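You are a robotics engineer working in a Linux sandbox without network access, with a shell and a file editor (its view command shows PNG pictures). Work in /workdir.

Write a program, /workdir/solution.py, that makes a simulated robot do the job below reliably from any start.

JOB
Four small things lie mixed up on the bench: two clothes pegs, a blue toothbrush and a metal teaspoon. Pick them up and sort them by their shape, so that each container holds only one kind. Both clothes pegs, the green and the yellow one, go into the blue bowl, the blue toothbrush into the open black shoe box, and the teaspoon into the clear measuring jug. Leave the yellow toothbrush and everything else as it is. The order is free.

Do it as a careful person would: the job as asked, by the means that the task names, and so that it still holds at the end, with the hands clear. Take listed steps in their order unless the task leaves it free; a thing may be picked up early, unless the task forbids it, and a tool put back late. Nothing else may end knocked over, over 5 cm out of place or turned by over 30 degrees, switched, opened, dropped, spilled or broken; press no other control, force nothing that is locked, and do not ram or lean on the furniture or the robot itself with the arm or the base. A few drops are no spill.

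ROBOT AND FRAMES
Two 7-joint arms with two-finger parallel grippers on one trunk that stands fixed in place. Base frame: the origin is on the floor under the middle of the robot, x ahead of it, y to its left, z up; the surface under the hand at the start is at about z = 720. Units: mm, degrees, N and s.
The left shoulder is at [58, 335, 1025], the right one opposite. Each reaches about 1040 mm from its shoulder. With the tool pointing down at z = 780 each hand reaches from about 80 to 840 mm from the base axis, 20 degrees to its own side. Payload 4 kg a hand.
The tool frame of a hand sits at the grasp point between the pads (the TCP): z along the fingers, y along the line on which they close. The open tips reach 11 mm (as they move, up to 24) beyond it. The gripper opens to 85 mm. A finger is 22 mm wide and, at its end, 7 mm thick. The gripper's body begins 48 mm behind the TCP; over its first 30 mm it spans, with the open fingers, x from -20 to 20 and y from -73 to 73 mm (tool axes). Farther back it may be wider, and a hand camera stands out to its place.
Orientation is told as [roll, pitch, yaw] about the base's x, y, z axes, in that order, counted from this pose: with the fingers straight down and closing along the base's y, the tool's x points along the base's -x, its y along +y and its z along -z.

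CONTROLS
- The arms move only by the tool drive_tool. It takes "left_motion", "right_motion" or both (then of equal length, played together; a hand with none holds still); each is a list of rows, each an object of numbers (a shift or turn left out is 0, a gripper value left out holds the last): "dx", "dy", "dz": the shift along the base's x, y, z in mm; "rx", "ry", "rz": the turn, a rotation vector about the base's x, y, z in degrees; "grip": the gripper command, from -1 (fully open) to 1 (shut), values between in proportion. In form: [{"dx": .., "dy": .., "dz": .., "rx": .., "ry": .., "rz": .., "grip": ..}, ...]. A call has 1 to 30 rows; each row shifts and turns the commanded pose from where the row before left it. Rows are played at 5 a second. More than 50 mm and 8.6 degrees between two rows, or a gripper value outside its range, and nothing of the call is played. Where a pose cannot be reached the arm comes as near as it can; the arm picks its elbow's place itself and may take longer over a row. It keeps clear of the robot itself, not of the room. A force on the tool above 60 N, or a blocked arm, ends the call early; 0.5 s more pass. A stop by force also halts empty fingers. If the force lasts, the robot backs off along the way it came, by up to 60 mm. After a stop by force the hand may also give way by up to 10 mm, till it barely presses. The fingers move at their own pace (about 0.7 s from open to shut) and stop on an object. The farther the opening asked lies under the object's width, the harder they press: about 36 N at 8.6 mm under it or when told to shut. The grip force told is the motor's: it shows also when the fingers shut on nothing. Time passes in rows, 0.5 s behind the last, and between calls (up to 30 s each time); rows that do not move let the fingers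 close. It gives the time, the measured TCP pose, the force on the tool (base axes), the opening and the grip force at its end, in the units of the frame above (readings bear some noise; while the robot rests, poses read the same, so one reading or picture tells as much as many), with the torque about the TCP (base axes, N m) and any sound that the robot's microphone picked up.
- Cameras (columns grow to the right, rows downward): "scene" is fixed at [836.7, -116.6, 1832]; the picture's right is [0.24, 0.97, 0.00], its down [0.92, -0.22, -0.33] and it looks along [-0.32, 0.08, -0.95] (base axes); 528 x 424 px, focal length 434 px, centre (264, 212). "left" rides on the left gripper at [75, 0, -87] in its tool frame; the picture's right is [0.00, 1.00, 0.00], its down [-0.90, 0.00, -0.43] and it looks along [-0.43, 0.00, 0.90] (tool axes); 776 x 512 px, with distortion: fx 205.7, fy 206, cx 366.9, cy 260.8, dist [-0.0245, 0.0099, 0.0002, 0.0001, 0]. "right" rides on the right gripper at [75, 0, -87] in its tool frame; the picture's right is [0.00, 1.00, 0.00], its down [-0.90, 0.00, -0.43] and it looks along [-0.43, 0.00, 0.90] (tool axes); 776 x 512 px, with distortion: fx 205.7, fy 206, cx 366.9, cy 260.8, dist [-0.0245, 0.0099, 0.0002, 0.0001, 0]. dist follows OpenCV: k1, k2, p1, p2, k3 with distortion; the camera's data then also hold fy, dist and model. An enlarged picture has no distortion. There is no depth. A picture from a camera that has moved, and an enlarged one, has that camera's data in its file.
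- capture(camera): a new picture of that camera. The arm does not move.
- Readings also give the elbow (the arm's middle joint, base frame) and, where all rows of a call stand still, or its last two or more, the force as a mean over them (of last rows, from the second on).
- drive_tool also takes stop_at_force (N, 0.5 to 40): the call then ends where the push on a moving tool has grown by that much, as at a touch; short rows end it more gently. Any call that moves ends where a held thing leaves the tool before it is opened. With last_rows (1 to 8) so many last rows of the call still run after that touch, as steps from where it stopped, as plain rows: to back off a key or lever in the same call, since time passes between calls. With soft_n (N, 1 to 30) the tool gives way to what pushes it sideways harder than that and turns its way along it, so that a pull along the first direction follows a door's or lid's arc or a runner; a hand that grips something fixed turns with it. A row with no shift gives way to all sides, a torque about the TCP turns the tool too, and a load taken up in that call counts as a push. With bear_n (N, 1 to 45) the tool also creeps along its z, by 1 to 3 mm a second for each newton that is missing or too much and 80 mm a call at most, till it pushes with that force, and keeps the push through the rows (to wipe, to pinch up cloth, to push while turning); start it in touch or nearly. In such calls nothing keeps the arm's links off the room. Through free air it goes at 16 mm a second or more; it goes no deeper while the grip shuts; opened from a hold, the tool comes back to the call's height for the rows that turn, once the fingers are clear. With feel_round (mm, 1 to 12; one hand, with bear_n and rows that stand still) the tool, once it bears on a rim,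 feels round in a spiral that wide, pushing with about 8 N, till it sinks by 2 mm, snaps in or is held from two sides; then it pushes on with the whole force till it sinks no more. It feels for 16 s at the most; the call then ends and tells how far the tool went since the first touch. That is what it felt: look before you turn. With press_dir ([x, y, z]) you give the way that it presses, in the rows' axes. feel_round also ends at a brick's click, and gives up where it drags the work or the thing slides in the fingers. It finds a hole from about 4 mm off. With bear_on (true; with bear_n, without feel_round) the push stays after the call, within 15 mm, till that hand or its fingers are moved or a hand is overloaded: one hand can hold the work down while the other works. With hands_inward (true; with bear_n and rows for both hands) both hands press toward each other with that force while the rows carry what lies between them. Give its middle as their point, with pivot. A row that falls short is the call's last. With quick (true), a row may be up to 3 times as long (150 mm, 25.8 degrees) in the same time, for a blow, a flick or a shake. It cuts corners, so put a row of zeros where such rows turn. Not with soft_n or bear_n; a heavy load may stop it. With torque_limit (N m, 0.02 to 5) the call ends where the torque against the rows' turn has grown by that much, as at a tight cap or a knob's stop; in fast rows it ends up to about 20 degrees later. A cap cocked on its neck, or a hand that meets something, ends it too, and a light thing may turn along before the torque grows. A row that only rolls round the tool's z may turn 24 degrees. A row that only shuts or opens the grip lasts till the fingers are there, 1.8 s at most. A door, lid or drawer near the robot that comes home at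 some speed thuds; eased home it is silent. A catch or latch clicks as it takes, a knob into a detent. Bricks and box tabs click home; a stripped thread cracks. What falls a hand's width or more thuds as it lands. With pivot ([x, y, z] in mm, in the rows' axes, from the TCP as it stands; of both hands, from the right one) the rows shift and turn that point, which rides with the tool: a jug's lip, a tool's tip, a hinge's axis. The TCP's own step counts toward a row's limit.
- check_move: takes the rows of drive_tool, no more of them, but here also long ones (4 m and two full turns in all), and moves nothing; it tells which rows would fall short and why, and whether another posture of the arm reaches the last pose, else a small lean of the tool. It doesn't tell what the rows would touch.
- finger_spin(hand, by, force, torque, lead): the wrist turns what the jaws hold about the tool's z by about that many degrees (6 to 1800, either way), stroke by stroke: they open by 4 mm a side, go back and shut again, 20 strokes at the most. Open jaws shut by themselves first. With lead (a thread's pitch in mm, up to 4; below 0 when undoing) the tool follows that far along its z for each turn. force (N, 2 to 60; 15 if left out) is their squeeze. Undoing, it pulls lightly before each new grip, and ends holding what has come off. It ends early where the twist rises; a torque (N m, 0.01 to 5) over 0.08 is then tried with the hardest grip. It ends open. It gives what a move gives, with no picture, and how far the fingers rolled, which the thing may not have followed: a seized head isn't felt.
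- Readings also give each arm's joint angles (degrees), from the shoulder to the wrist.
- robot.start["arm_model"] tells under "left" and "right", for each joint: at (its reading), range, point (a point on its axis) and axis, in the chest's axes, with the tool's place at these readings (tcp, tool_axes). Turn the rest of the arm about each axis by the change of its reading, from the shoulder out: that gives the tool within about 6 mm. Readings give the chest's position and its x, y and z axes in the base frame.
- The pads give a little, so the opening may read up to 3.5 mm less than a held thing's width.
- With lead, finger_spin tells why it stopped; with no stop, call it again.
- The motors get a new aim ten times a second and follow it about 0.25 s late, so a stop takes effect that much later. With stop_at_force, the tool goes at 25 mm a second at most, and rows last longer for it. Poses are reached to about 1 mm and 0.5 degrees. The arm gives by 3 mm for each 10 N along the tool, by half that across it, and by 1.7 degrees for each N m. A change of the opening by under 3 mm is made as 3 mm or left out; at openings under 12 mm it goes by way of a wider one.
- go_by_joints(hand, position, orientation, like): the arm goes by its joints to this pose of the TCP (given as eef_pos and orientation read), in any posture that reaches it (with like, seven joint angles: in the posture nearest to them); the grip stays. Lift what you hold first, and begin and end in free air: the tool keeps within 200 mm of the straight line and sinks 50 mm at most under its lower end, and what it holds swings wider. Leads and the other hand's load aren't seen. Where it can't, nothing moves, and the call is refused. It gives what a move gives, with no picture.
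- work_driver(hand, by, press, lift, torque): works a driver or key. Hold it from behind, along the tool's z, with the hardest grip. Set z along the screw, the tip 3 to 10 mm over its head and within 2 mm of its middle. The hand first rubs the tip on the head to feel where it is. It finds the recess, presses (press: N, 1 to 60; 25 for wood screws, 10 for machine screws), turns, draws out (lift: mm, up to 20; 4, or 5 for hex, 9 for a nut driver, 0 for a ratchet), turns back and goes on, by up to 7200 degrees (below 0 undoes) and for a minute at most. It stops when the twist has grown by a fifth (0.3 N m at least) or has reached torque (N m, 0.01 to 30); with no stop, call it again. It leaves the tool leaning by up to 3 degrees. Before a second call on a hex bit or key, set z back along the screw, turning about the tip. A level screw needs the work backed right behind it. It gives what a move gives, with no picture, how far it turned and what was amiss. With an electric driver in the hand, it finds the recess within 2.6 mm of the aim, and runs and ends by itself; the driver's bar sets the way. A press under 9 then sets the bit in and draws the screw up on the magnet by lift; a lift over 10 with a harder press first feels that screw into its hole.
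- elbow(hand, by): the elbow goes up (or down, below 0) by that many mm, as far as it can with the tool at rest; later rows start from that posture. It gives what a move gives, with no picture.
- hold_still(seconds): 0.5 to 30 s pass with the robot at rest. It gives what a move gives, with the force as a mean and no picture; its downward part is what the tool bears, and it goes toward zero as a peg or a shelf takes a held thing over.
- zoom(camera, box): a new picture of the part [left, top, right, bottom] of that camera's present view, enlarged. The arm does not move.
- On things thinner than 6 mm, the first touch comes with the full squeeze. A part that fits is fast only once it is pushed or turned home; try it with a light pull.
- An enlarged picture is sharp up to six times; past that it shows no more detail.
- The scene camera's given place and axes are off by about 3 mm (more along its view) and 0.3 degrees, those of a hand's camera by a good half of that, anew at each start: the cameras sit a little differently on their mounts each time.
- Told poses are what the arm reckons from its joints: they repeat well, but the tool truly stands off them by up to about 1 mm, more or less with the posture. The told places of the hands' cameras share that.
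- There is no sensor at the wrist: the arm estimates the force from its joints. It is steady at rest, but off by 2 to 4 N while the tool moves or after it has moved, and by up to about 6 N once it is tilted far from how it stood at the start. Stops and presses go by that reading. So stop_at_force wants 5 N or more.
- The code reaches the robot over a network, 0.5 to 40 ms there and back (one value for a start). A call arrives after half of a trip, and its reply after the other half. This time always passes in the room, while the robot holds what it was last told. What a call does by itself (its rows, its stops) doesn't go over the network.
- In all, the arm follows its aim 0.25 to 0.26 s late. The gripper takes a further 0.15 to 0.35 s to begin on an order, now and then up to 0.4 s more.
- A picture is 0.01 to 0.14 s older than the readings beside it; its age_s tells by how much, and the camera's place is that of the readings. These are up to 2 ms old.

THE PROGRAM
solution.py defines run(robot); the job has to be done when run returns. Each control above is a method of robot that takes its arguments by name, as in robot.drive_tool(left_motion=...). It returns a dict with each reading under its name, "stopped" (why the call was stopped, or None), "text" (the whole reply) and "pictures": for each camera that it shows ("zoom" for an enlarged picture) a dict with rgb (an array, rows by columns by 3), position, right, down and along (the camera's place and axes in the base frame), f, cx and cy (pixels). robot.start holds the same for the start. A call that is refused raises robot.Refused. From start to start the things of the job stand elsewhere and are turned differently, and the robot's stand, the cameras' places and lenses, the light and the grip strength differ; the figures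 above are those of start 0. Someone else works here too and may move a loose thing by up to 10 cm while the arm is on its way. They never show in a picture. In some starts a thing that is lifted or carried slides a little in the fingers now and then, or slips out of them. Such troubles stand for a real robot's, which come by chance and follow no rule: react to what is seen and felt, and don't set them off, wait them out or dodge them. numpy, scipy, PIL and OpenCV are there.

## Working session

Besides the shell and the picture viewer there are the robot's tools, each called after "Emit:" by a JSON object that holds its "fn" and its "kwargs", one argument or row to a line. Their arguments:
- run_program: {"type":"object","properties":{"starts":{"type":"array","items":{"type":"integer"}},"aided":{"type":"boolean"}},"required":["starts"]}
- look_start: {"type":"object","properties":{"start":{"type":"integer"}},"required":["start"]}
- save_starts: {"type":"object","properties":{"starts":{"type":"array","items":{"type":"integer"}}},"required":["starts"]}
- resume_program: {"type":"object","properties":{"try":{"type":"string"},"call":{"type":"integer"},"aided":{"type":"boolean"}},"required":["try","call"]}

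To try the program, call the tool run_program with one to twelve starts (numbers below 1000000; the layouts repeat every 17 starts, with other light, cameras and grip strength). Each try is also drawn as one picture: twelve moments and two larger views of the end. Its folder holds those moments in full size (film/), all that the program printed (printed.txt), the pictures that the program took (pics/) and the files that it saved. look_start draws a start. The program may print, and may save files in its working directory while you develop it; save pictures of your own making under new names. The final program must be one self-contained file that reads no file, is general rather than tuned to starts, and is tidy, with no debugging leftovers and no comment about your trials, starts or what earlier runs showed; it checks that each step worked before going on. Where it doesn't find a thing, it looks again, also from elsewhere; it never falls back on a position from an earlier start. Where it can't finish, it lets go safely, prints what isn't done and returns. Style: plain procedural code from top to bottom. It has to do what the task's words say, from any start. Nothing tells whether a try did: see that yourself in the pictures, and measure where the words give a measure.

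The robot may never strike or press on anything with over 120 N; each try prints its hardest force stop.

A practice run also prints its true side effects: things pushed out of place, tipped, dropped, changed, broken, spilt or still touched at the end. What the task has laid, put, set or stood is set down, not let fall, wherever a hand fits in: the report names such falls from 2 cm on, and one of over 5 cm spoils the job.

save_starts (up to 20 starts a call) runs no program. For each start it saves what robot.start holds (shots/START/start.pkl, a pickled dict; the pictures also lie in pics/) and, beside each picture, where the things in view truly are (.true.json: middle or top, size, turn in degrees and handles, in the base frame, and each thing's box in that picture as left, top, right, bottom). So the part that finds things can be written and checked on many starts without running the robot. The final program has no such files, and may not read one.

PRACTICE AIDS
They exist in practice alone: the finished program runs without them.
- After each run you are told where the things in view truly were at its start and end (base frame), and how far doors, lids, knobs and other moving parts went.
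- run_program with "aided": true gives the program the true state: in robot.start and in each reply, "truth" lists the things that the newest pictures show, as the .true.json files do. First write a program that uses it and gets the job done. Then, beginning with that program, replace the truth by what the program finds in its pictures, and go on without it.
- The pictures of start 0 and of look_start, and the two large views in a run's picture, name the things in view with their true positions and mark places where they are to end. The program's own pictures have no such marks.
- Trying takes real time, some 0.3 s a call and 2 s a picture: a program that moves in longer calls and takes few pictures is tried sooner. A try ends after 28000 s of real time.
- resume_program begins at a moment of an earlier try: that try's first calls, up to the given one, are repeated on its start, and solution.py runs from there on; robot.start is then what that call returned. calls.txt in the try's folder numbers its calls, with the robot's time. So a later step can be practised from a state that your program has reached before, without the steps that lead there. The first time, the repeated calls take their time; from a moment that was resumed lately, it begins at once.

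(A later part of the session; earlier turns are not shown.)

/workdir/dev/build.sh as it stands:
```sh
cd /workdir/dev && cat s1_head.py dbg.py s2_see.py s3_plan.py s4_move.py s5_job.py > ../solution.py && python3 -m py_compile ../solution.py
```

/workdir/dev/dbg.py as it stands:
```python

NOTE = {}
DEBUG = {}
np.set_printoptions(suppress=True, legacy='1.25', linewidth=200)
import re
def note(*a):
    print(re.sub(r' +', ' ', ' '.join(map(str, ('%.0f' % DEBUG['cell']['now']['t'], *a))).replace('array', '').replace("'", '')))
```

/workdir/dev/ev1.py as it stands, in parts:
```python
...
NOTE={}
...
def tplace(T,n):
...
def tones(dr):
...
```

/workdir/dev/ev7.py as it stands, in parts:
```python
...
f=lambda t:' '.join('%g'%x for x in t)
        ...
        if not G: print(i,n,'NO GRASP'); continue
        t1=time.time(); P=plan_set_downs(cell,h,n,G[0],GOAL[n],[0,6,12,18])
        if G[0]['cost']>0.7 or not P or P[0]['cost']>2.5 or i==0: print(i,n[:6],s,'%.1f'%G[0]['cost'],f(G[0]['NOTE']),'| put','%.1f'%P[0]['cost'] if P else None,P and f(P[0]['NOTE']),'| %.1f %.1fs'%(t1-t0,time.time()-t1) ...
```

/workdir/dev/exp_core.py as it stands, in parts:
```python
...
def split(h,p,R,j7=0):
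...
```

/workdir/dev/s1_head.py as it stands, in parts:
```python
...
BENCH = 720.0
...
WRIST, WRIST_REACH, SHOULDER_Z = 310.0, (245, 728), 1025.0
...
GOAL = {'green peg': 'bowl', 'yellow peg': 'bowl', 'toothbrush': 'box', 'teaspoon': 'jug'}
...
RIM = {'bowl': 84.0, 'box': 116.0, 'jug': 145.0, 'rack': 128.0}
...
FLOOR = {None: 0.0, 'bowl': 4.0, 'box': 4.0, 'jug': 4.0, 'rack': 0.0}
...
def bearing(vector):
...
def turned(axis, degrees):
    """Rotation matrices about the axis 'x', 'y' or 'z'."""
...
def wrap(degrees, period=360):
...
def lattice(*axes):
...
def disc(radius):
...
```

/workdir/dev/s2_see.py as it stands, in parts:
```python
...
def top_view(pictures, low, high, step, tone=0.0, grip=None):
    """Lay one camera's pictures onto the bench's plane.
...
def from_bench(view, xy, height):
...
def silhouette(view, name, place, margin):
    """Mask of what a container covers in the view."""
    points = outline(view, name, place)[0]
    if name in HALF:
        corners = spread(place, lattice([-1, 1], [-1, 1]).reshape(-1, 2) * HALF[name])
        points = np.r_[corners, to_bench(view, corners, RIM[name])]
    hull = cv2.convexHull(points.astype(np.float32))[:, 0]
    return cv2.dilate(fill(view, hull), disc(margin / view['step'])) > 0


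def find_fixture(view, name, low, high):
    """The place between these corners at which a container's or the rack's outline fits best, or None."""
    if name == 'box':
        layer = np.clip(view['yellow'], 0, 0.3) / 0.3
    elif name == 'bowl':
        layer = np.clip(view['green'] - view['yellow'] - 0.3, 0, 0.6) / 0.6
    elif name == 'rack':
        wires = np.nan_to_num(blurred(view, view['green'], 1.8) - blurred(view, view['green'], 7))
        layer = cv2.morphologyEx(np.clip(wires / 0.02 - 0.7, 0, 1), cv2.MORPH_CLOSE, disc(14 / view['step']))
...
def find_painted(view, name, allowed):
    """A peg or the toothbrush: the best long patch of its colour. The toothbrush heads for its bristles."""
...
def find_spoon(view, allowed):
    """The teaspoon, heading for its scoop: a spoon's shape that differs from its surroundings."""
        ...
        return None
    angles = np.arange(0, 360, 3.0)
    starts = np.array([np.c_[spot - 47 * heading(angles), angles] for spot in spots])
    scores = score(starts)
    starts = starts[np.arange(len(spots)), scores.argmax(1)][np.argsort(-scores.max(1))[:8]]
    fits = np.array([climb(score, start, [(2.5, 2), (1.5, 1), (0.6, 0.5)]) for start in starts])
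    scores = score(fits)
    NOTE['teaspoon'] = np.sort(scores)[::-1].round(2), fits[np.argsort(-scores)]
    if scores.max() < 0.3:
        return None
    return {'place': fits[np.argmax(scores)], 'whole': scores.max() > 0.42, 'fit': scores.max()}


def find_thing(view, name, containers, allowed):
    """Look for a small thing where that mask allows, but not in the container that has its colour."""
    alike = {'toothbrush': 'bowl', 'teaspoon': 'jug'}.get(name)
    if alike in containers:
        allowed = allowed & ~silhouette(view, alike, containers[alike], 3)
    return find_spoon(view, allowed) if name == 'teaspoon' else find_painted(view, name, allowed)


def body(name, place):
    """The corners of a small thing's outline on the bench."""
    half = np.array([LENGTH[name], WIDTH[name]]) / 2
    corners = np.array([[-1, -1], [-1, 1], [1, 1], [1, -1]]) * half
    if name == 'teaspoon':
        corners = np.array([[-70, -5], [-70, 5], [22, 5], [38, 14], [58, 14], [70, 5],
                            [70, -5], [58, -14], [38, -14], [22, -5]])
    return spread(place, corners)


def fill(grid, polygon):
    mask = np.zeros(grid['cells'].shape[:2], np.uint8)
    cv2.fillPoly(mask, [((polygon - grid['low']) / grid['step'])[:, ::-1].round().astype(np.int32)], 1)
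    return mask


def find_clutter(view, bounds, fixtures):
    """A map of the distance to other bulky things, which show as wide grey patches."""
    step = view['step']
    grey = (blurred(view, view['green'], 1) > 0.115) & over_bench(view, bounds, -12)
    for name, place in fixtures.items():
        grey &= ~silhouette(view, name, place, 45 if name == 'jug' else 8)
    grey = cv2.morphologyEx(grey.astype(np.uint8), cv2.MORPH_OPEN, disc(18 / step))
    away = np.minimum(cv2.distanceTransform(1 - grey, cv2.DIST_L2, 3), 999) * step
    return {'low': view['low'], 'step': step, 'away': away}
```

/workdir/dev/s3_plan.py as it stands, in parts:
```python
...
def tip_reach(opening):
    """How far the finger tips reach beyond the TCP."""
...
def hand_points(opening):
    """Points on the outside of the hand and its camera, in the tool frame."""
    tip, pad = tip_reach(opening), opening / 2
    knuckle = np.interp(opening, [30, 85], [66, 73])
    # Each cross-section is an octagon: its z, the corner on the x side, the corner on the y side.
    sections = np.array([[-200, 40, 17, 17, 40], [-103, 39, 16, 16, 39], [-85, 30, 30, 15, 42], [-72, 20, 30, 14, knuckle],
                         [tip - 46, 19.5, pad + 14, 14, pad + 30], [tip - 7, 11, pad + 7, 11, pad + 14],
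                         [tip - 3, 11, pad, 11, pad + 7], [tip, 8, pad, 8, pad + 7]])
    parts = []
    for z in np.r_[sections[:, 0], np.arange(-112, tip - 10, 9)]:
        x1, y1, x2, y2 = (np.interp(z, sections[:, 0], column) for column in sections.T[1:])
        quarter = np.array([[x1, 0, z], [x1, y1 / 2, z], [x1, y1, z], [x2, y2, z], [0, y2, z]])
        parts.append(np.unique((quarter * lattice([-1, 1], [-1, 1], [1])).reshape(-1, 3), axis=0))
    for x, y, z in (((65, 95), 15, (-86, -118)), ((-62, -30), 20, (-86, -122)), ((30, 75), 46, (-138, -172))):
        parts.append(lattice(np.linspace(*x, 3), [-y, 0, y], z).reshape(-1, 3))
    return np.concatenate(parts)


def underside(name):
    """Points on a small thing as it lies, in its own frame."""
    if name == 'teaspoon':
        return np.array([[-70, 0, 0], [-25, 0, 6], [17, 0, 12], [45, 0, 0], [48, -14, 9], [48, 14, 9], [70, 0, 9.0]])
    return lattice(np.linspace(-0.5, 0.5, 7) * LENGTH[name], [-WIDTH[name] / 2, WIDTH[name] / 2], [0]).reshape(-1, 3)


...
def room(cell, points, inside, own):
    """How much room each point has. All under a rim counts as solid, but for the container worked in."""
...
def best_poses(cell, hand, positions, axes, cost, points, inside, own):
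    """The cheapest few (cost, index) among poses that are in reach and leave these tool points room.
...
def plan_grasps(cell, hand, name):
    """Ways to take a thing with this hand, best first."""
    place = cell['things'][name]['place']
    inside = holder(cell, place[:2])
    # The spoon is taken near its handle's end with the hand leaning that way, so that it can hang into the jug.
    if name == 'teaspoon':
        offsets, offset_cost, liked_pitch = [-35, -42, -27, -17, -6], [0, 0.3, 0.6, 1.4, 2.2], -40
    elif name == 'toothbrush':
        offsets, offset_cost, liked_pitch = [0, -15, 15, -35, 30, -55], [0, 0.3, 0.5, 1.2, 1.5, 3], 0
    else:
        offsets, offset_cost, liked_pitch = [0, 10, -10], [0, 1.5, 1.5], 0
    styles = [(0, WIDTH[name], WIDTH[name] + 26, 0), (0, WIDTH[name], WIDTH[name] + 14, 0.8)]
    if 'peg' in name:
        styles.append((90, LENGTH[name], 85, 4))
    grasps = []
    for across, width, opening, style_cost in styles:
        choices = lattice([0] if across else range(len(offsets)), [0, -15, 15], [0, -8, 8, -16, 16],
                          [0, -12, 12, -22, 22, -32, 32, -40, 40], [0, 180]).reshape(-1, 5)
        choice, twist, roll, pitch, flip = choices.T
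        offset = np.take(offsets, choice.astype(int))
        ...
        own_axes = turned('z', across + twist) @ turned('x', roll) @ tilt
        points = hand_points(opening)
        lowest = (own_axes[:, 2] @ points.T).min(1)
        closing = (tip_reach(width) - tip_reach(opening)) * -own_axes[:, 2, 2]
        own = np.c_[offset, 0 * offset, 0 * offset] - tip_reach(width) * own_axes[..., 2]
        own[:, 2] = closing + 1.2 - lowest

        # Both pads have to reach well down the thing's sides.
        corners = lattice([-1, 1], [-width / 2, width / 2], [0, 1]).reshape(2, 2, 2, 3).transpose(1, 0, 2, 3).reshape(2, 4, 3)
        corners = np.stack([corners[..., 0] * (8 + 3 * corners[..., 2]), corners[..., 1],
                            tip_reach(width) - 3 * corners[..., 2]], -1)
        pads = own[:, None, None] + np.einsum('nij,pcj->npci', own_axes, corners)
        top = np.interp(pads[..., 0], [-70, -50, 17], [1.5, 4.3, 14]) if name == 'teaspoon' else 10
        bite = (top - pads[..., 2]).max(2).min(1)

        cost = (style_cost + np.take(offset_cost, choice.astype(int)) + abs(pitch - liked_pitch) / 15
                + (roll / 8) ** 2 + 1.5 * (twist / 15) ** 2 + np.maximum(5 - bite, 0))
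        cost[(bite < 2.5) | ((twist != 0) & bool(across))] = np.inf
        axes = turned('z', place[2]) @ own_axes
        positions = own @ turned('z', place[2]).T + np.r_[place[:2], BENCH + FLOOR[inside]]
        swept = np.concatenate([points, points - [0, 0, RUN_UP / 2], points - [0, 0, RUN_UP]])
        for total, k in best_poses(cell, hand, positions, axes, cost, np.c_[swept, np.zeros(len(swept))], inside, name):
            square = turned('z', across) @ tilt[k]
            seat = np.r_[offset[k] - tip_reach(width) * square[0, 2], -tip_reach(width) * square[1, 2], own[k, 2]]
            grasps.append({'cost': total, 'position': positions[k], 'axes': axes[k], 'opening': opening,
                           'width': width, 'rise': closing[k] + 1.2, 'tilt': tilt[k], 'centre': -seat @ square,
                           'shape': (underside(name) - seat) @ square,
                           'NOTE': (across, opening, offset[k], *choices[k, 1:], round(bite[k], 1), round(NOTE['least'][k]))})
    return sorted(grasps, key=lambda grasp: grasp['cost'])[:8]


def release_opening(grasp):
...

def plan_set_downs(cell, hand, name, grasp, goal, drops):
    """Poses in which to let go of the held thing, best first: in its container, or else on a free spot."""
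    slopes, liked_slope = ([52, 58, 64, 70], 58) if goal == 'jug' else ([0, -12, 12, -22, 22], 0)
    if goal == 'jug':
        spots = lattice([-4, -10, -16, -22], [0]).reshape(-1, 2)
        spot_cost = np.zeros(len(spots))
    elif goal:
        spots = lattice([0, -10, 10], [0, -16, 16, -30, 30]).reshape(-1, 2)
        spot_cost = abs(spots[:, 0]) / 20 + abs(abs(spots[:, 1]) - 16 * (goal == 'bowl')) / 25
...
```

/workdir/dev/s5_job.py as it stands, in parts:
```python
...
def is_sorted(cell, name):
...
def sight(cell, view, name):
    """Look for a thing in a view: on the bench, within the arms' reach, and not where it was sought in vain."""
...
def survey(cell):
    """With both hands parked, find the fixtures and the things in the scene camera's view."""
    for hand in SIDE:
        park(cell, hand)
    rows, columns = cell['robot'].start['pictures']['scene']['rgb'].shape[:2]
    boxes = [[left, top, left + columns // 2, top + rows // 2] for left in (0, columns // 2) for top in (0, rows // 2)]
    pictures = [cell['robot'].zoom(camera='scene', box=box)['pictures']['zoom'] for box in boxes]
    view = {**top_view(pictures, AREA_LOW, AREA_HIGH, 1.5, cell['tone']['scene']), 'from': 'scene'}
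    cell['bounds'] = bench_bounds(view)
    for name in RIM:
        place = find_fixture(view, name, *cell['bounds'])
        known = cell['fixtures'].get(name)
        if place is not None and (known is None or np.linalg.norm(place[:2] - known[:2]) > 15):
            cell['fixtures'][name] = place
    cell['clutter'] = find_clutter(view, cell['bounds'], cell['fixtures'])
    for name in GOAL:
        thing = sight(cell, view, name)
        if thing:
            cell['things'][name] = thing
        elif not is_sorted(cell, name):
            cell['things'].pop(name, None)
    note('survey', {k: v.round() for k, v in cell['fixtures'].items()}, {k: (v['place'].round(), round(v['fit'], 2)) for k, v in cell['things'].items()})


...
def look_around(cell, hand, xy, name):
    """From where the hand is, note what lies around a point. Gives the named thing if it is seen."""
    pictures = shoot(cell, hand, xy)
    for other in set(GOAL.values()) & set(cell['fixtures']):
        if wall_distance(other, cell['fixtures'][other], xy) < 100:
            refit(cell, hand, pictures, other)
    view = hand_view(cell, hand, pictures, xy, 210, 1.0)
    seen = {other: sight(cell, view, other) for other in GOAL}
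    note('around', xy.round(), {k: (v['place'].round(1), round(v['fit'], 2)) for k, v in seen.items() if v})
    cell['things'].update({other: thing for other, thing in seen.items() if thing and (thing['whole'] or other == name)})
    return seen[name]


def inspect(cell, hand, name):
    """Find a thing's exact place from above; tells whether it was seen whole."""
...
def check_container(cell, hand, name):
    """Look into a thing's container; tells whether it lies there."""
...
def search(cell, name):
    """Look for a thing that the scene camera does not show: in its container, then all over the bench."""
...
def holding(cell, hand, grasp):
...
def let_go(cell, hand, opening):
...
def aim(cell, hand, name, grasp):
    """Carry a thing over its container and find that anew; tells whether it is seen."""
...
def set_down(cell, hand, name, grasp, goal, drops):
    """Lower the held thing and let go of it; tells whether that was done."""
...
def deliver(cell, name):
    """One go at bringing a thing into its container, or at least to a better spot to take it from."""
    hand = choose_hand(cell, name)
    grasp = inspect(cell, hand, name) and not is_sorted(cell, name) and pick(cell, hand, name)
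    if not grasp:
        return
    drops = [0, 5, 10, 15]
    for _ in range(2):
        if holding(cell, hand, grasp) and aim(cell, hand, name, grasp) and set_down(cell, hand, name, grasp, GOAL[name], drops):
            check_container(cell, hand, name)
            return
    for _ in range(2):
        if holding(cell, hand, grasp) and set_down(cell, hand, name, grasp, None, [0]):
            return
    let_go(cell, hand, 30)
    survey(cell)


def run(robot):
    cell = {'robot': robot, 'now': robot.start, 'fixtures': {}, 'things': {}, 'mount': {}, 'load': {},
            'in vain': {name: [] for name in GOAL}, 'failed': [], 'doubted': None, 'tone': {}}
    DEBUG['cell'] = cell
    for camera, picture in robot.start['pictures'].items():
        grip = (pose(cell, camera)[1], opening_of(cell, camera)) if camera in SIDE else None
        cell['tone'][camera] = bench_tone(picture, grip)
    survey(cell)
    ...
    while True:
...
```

View /workdir/dev/a.png

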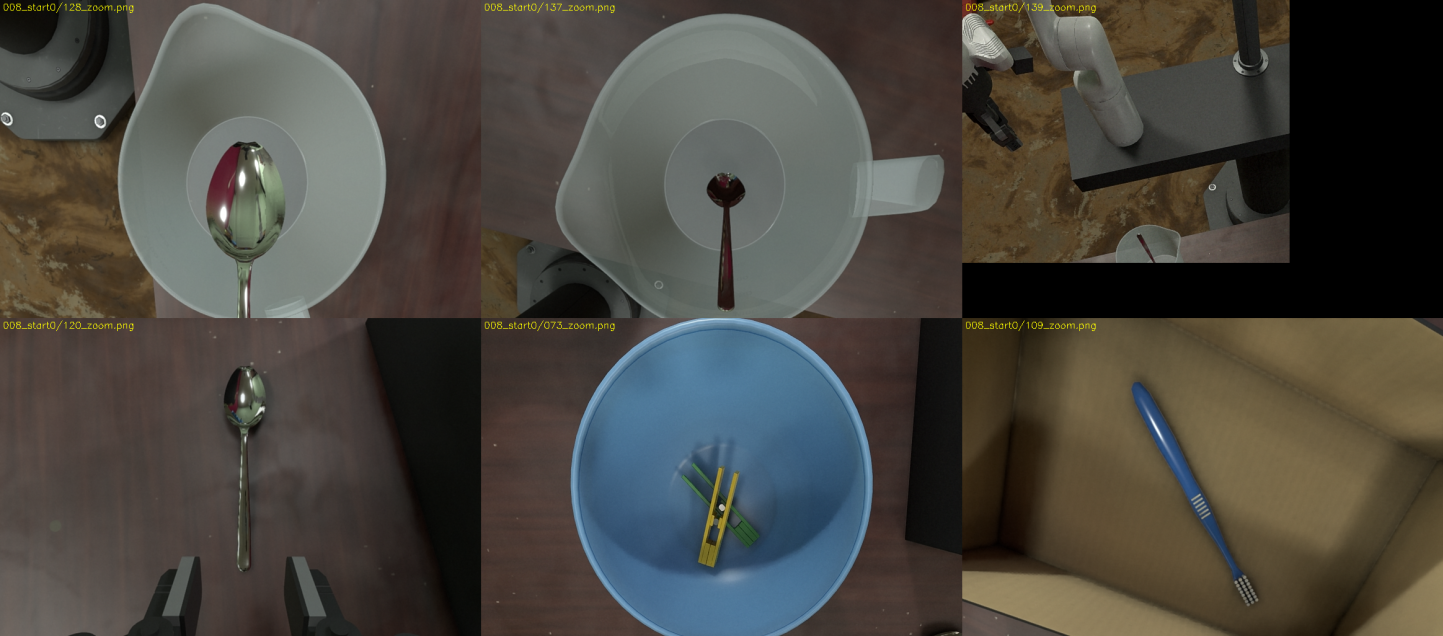

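```bash
cd /workdir/dev && python3 - <<'E'
s=open('s2_see.py').read()
s=s.replace("""    if scores.max() < 0.3:
        return None
    return {'place': fits[np.argmax(scores)], 'whole': scores.max() > 0.42, 'fit': scores.max()}
""","""    return {'place': fits[np.argmax(scores)], 'whole': True, 'fit': scores.max()} if scores.max() > 0.45 else None


def metal_in_jug(view, place):
    \"\"\"Whether something dark or shining shows against the jug's milky inside.\"\"\"
    inside = np.linalg.norm(from_bench(view, view['cells'], RIM['jug']) - place[:2], axis=-1) < 48
    inside &= view['seen']
    if not inside.any():
        return False
    apart = (view['layers'][inside] - np.median(view['layers'][inside], 0)) / [0.55, 0.25, 0.3]
    NOTE['metal'] = np.count_nonzero(np.linalg.norm(apart, axis=1) > 1) * view['step'] ** 2
    return np.count_nonzero(np.linalg.norm(apart, axis=1) > 1) * view['step'] ** 2 > 200
""")
a=s.index("def find_thing("); b=s.index("def body(")
s=s[:a]+'''def find_thing(view, name, fixtures, allowed):
    """Look for a small thing where that mask allows, but not on the fixtures that look like it."""
    for alike in {'toothbrush': ['bowl'], 'teaspoon': ['jug', 'rack']}.get(name, []):
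        if alike in fixtures:
            allowed = allowed & ~silhouette(view, alike, fixtures[alike], -10 if alike == 'rack' else 9)
    return find_spoon(view, allowed) if name == 'teaspoon' else find_painted(view, name, allowed)


'''+s[s.index("def fill("):]
a=s.index("    hull = cv2.convexHull("); b=s.index("def find_fixture")
s=s[:a]+'''    hull = cv2.convexHull(((points - view['low']) / view['step'])[:, ::-1].round().astype(np.int32))
    mask = cv2.fillConvexPoly(np.zeros(view['seen'].shape, np.uint8), hull, 1)
    return (cv2.dilate if margin > 0 else cv2.erode)(mask, disc(abs(margin) / view['step'])) > 0


'''+s[b:]
a=s.index("def fill("); b=s.index("def find_clutter")
s=s[:a]+s[b:]
open('s2_see.py','w').write(s)

s=open('s3_plan.py').read()
s=s.replace("[tip - 3, 11, pad, 11, pad + 7], [tip, 8, pad, 8, pad + 7]])","[tip - 3, 11, pad, 11, pad + 7], [tip, 11, pad, 11, pad + 7]])")
a=s.index("        corners = lattice([-1, 1], [-width"); b=s.index("        pads = own")
s=s[:a]+"        corners = lattice([-width / 2, width / 2], [-11, 11], [tip_reach(width)])[:, :, 0, [1, 0, 2]]\n"+s[b:]
s=s.replace("[0, 0.3, 0.6, 1.4, 2.2], -40","[0, 0.3, 0.8, 1.6, 2.4], -40").replace("np.maximum(5 - bite, 0)","np.maximum(4.5 - bite, 0)")
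s=s.replace("'shape': (underside(name) - seat) @ square,","'shape': (underside(name) - seat) @ square, 'needs': (needs - seat) @ square,")
s=s.replace("""    styles = [(0,""","""    needs = np.outer([45, 110], [np.sin(np.radians(liked_pitch)), 0, np.cos(np.radians(liked_pitch))]) + [offsets[0], 0, 0]
    styles = [(0,""")
a=s.index("def plan_set_downs")
s=s[:a]+'''def plan_set_downs(cell, hand, name, grasp, goal, most_drop):
    """Poses in which to let go of the held thing, best first: in its container, or else on a free spot."""
    front = cell['bounds'][0][0]
    if goal == 'jug':
        spots, slopes = lattice([-4, -10, -16, -22], [0]), [58, 52, 64, 70]
    elif goal:
        spots, slopes = lattice([0, -10, 10], [0, -12, 12, -30, 30]), [0, -12, 12, -22, 22]
    else:
        spots, slopes = lattice(np.arange(front + 50, 620, 25), np.arange(-225, 301, 25)), [0]
    spots = spots.reshape(-1, 2)
    choice, yaw, slope, drop = lattice(range(len(spots)), np.arange(0, 360, 15), slopes,
                                       np.arange(0, most_drop + 1, 5)).reshape(-1, 4).T
    spots = spots[choice.astype(int)]
    axes = turned('z', yaw) @ turned('y', slope) @ grasp['tilt']
    middles = cell['fixtures'][goal][:2] + np.einsum('nij,nj->ni', turned('z', yaw)[:, :2, :2], spots) if goal else spots
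    points = hand_points(release_opening(grasp))
    lowest = (axes[:, 2] @ np.r_[grasp['shape'], points].T).min(1)
    positions = np.c_[middles - axes[:, :2] @ grasp['centre'], BENCH + FLOOR[goal] + drop - lowest]

    # The wrist is best kept over the bench's middle, where nothing tall stands.
    outward = np.linalg.norm((positions - WRIST * axes[..., 2])[:, :2] - [450, 0], axis=1)
    cost = abs(slope - slopes[0]) / 12 + drop / 3 + np.maximum(outward - 300, 0) / 80
    if goal in ('bowl', 'box'):
        cost += np.linalg.norm(spots, axis=1) / 20
    if goal == 'box':
        cost += abs(wrap(yaw - cell['fixtures'][goal][2], 180)) / 30
    if not goal:
        # A free spot is well on the bench and leaves room for the best grasp.
        needed = positions[:, None] + grasp['needs'] @ axes.transpose(0, 2, 1)
        cost += np.maximum([70, 95] - room(cell, needed, None, name), 0).max(1) / 6
        cost += np.linalg.norm(needed[:, 1, :2] - [450, -30], axis=1) / 100
        cost[positions[:, 0] + (axes[:, 0] @ grasp['shape'].T).min(1) < front + 35] = np.inf
    slack = np.r_[np.zeros(len(points)), np.full(len(grasp['shape']), 10 if goal == 'bowl' else 3)]
    points = np.c_[np.r_[points, grasp['shape']], slack]
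    return [{'cost': total, 'position': positions[k], 'axes': axes[k], 'middle': middles[k],
             'NOTE': (*spots[k], yaw[k], slope[k], drop[k], round(NOTE['least'][k]))}
            for total, k in best_poses(cell, hand, positions, axes, cost, points, goal, name)]
'''
open('s3_plan.py','w').write(s)

s=open('s5_job.py').read()
s=s.replace("""        if thing:
            cell['things'][name] = thing
        elif not""","""        if thing and (thing['whole'] or not is_sorted(cell, name)):
            cell['things'][name] = thing
        elif not""")
s=s.replace("""    seen = {other: sight(cell, view, other) for other in GOAL}
""","""    seen = {other: sight(cell, view, other) for other in GOAL}
    jug = cell['fixtures'].get('jug')
    if not seen['teaspoon'] and jug is not None and np.linalg.norm(jug[:2] - xy) < 30:
        if metal_in_jug(view, jug):
            seen['teaspoon'] = {'place': jug, 'whole': False, 'fit': 0}
        note('metal', NOTE['metal'])
""")
s=s.replace("""    if name == 'teaspoon':
        cell['things'][name] = {'place': cell['fixtures']['jug'], 'whole': True, 'fit': 1}
""","")
a=s.index("    drops = [0, 5, 10, 15]"); b=s.index("    let_go(cell, hand, 30)")
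s=s[:a]+'''    most_drop = 15 if cell['moved'].count(name) < 2 else 35
    plans = plan_set_downs(cell, hand, name, grasp, GOAL[name], most_drop)
    note('direct', plans and (plans[0]['cost'], plans[0]['NOTE']))
    if plans and plans[0]['cost'] < most_drop * 0.8:
        for _ in range(2):
            if (holding(cell, hand, grasp) and aim(cell, hand, name, grasp)
                    and set_down(cell, hand, name, grasp, GOAL[name], most_drop)):
                check_container(cell, hand, name)
                return
    cell['moved'].append(name)
    for _ in range(2):
        if holding(cell, hand, grasp) and set_down(cell, hand, name, grasp, None, 0):
            return
'''+s[b:]
s=s.replace("'failed': [],","'failed': [], 'moved': [],").replace("grasp, goal, drops)","grasp, goal, most_drop)")
open('s5_job.py','w').write(s)
s=open('ev7.py').read()
s=s.replace("[0,6,12,18]","15")
s+='''        if not P or P[0]['cost']>12:
            Q=plan_set_downs(cell,h,n,G[0],None,0); q=Q[0]; k=G[0]; old=cell['things'][n]
            e=q['position']+k['shape']@q['axes'].T
            cell['things'][n]={'place':np.r_[q['middle'],bearing(e[-1]-e[1 if n!='teaspoon' else 0])]}
            h='right' if n=='teaspoon' else 'left'; G2=plan_grasps(cell,h,n)
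            print('     relocate %.1f'%q['cost'],f(q['NOTE']),'then %.1f'%G2[0]['cost'],f(G2[0]['NOTE']))
        del cell['things'][n]
'''
open('ev7.py','w').write(s)
E
sh build.sh; python3 ev7.py | grep -E 'teasp|^0|NO|None|reloc'
cat > ev9.py <<'E'
from ev1 import *
o=[]
for i,(d,dr) in enumerate(zip(D,dirs)):
    tone=tones(dr); c=d['close'][6]; q=tplace(d['truth'],'jug')
    v=top_view(c['pics'],q[:2]-210,q[:2]+210,1.,tone['right'],(c['pose'][1],0)); metal_in_jug(v,q); o.append(NOTE['metal'])
print(o)
E
python3 ev9.py
```

```text
0 green   0.0 0 43 0 0 0 0 0 8.8 65 | put 0.7 0 0 225 0 0 15 | 1.3 0.3s
0 yellow  0.0 0 43 0 0 0 0 0 8.8 28 | put 0.7 0 0 225 0 0 15 | 1.2 0.2s
0 toothb  0.0 0 40 0 0 0 0 180 8.8 67 | put 2.1 0 0 285 -22 0 21 | 0.9 0.2s
0 teaspo  1.1 0 35 -35 0 0 -32 180 3.9 28 | put 5.9 -10 0 15 58 10 10 | 0.8 1.0s
     relocate 0.5 400 -25 15 0 0 30 then 3.4 0 31 0 0 -8 0 180 4.5 12
1 teaspo  1.3 0 35 -27 0 0 -32 0 5.1 63 | put 8.5 -16 0 105 58 5 5 | 0.7 1.0s
2 teaspo  0.9 0 35 -35 0 0 -40 0 4.1 15 | put 4.8 -10 0 75 58 5 11 | 0.7 0.4s
3 teaspo  1.9 0 35 -35 0 0 -22 180 3.8 120 | put None [] | 0.7 1.0s
     relocate 0.5 375 75 105 0 0 54 then 0.4 0 35 -35 0 0 -40 0 4.1 37
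4 teaspo  13.5 0 23 -6 -15 16 32 0 4.7 19 | put None [] | 1.7 1.0s
     relocate 0.6 375 -100 255 0 0 24 then 0.4 0 35 -35 0 0 -40 0 4.1 39
5 teaspo  2.7 0 35 -35 0 0 0 180 6.9 26 | put None [] | 0.6 0.8s
     relocate 0.5 375 75 105 0 0 63 then 0.4 0 35 -35 0 0 -40 0 4.1 39
6 teaspo  0.4 0 35 -35 0 0 -40 0 4.1 34 | put 3.4 -10 0 135 58 5 11 | 0.7 0.6s
7 teaspo  0.4 0 35 -35 0 0 -40 0 4.1 141 | put 3.7 -10 0 90 58 5 11 | 0.7 0.4s
8 teaspo  3.5 0 35 -27 0 0 0 180 8 19 | put None [] | 0.6 0.9s
     relocate 0.5 375 75 105 0 0 80 then 0.4 0 35 -35 0 0 -40 0 4.1 37
9 teaspo  3.8 0 35 -35 0 0 12 0 6.8 15 | put None [] | 0.6 0.8s
     relocate 0.0 400 -125 240 0 0 93 then 0.8 0 35 -27 0 0 -40 0 5.2 17
10 teaspo  0.4 0 35 -35 0 0 -40 0 4.1 139 | put 4.2 -10 0 90 58 5 11 | 0.7 0.5s
11 teaspo  1.1 0 35 -35 0 0 -32 0 3.9 38 | put 5.9 -10 0 90 58 10 10 | 0.7 0.8s
12 teaspo  0.4 0 35 -35 0 0 -40 0 4.1 34 | put 4.9 -10 0 90 58 5 11 | 0.7 0.5s
13 teaspo  0.4 0 35 -35 0 0 -40 0 4.1 26 | put 3.9 -10 0 90 58 5 11 | 0.7 0.5s
14 teaspo  0.4 0 35 -35 0 0 -40 0 4.1 24 | put 5.4 -10 0 75 58 5 11 | 0.7 0.4s
15 teaspo  0.4 0 35 -35 0 0 -40 0 4.1 133 | put 4.9 -10 0 90 58 5 11 | 0.6 0.4s
16 teaspo  0.4 0 35 -35 0 0 -40 180 4.1 85 | put 3.4 -10 0 75 58 5 11 | 0.6 0.5s
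[np.float64(0.0), np.float64(0.0), np.float64(0.0), np.float64(0.0), np.float64(0.0), np.float64(0.0), np.float64(0.0), np.float64(0.0), np.float64(0.0), np.float64(0.0), np.float64(0.0), np.float64(0.0), np.float64(0.0), np.float64(0.0), np.float64(0.0), np.float64(0.0), np.float64(0.0)]
```

```bash
cd /workdir/dev && sed -i 's/needs = np.outer(\[45, 110\]/needs = np.outer([5, 45, 110]/; s/np.maximum(\[70, 95\] - room/np.maximum([70, 70, 95] - room/; s/needed\[:, 1, :2\]/needed[:, -1, :2]/' s3_plan.py && sh build.sh && cat > brief.py <<'E'
import sys,glob,re
for d in sorted(glob.glob('/workdir/runs/%s_*/'%sys.argv[1]),key=lambda d:int(re.findall(r'start(\d+)',d)[0])):
    out=[]
    for l in open(d+'printed.txt'):
        l=l.strip(); t=l.split(' ')[0]
        if ' grasp ' in l: m=re.search(r'grasp (\w+).* (left|right) ([\d.]+)',l); out.append('%s:%s%s(%s)'%(t,m[1][:3],m[2][0].upper(),m[3]))
        elif ' shut ' in l: out.append('w'+l.split('] ')[1].split(' ')[0])
        elif ' set down ' in l: m=re.search(r' (bowl|box|jug|None) ([\d.]+)',l); out.append('>%s(%s)'%(m[1],m[2]))
        elif ' survey ' in l: out.append('S')
        elif 'stopped' in l and 'as was asked' not in l: out.append('[%s %s]'%(t,l.split('stopped:')[1][:70]))
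        elif ' metal ' in l: out.append('m'+l.split()[-1])
        elif 'out of reach' in l: out.append('OOR')
        elif ' EVENT ' in l or not t.isdigit(): out.append('{%s}'%l[:110])
    print(d.split('/')[-2][4:],'L%d'%(int(re.findall(r'start(\d+)',d)[0])%17),' '.join(out))
E
```

```text
(no output)
```

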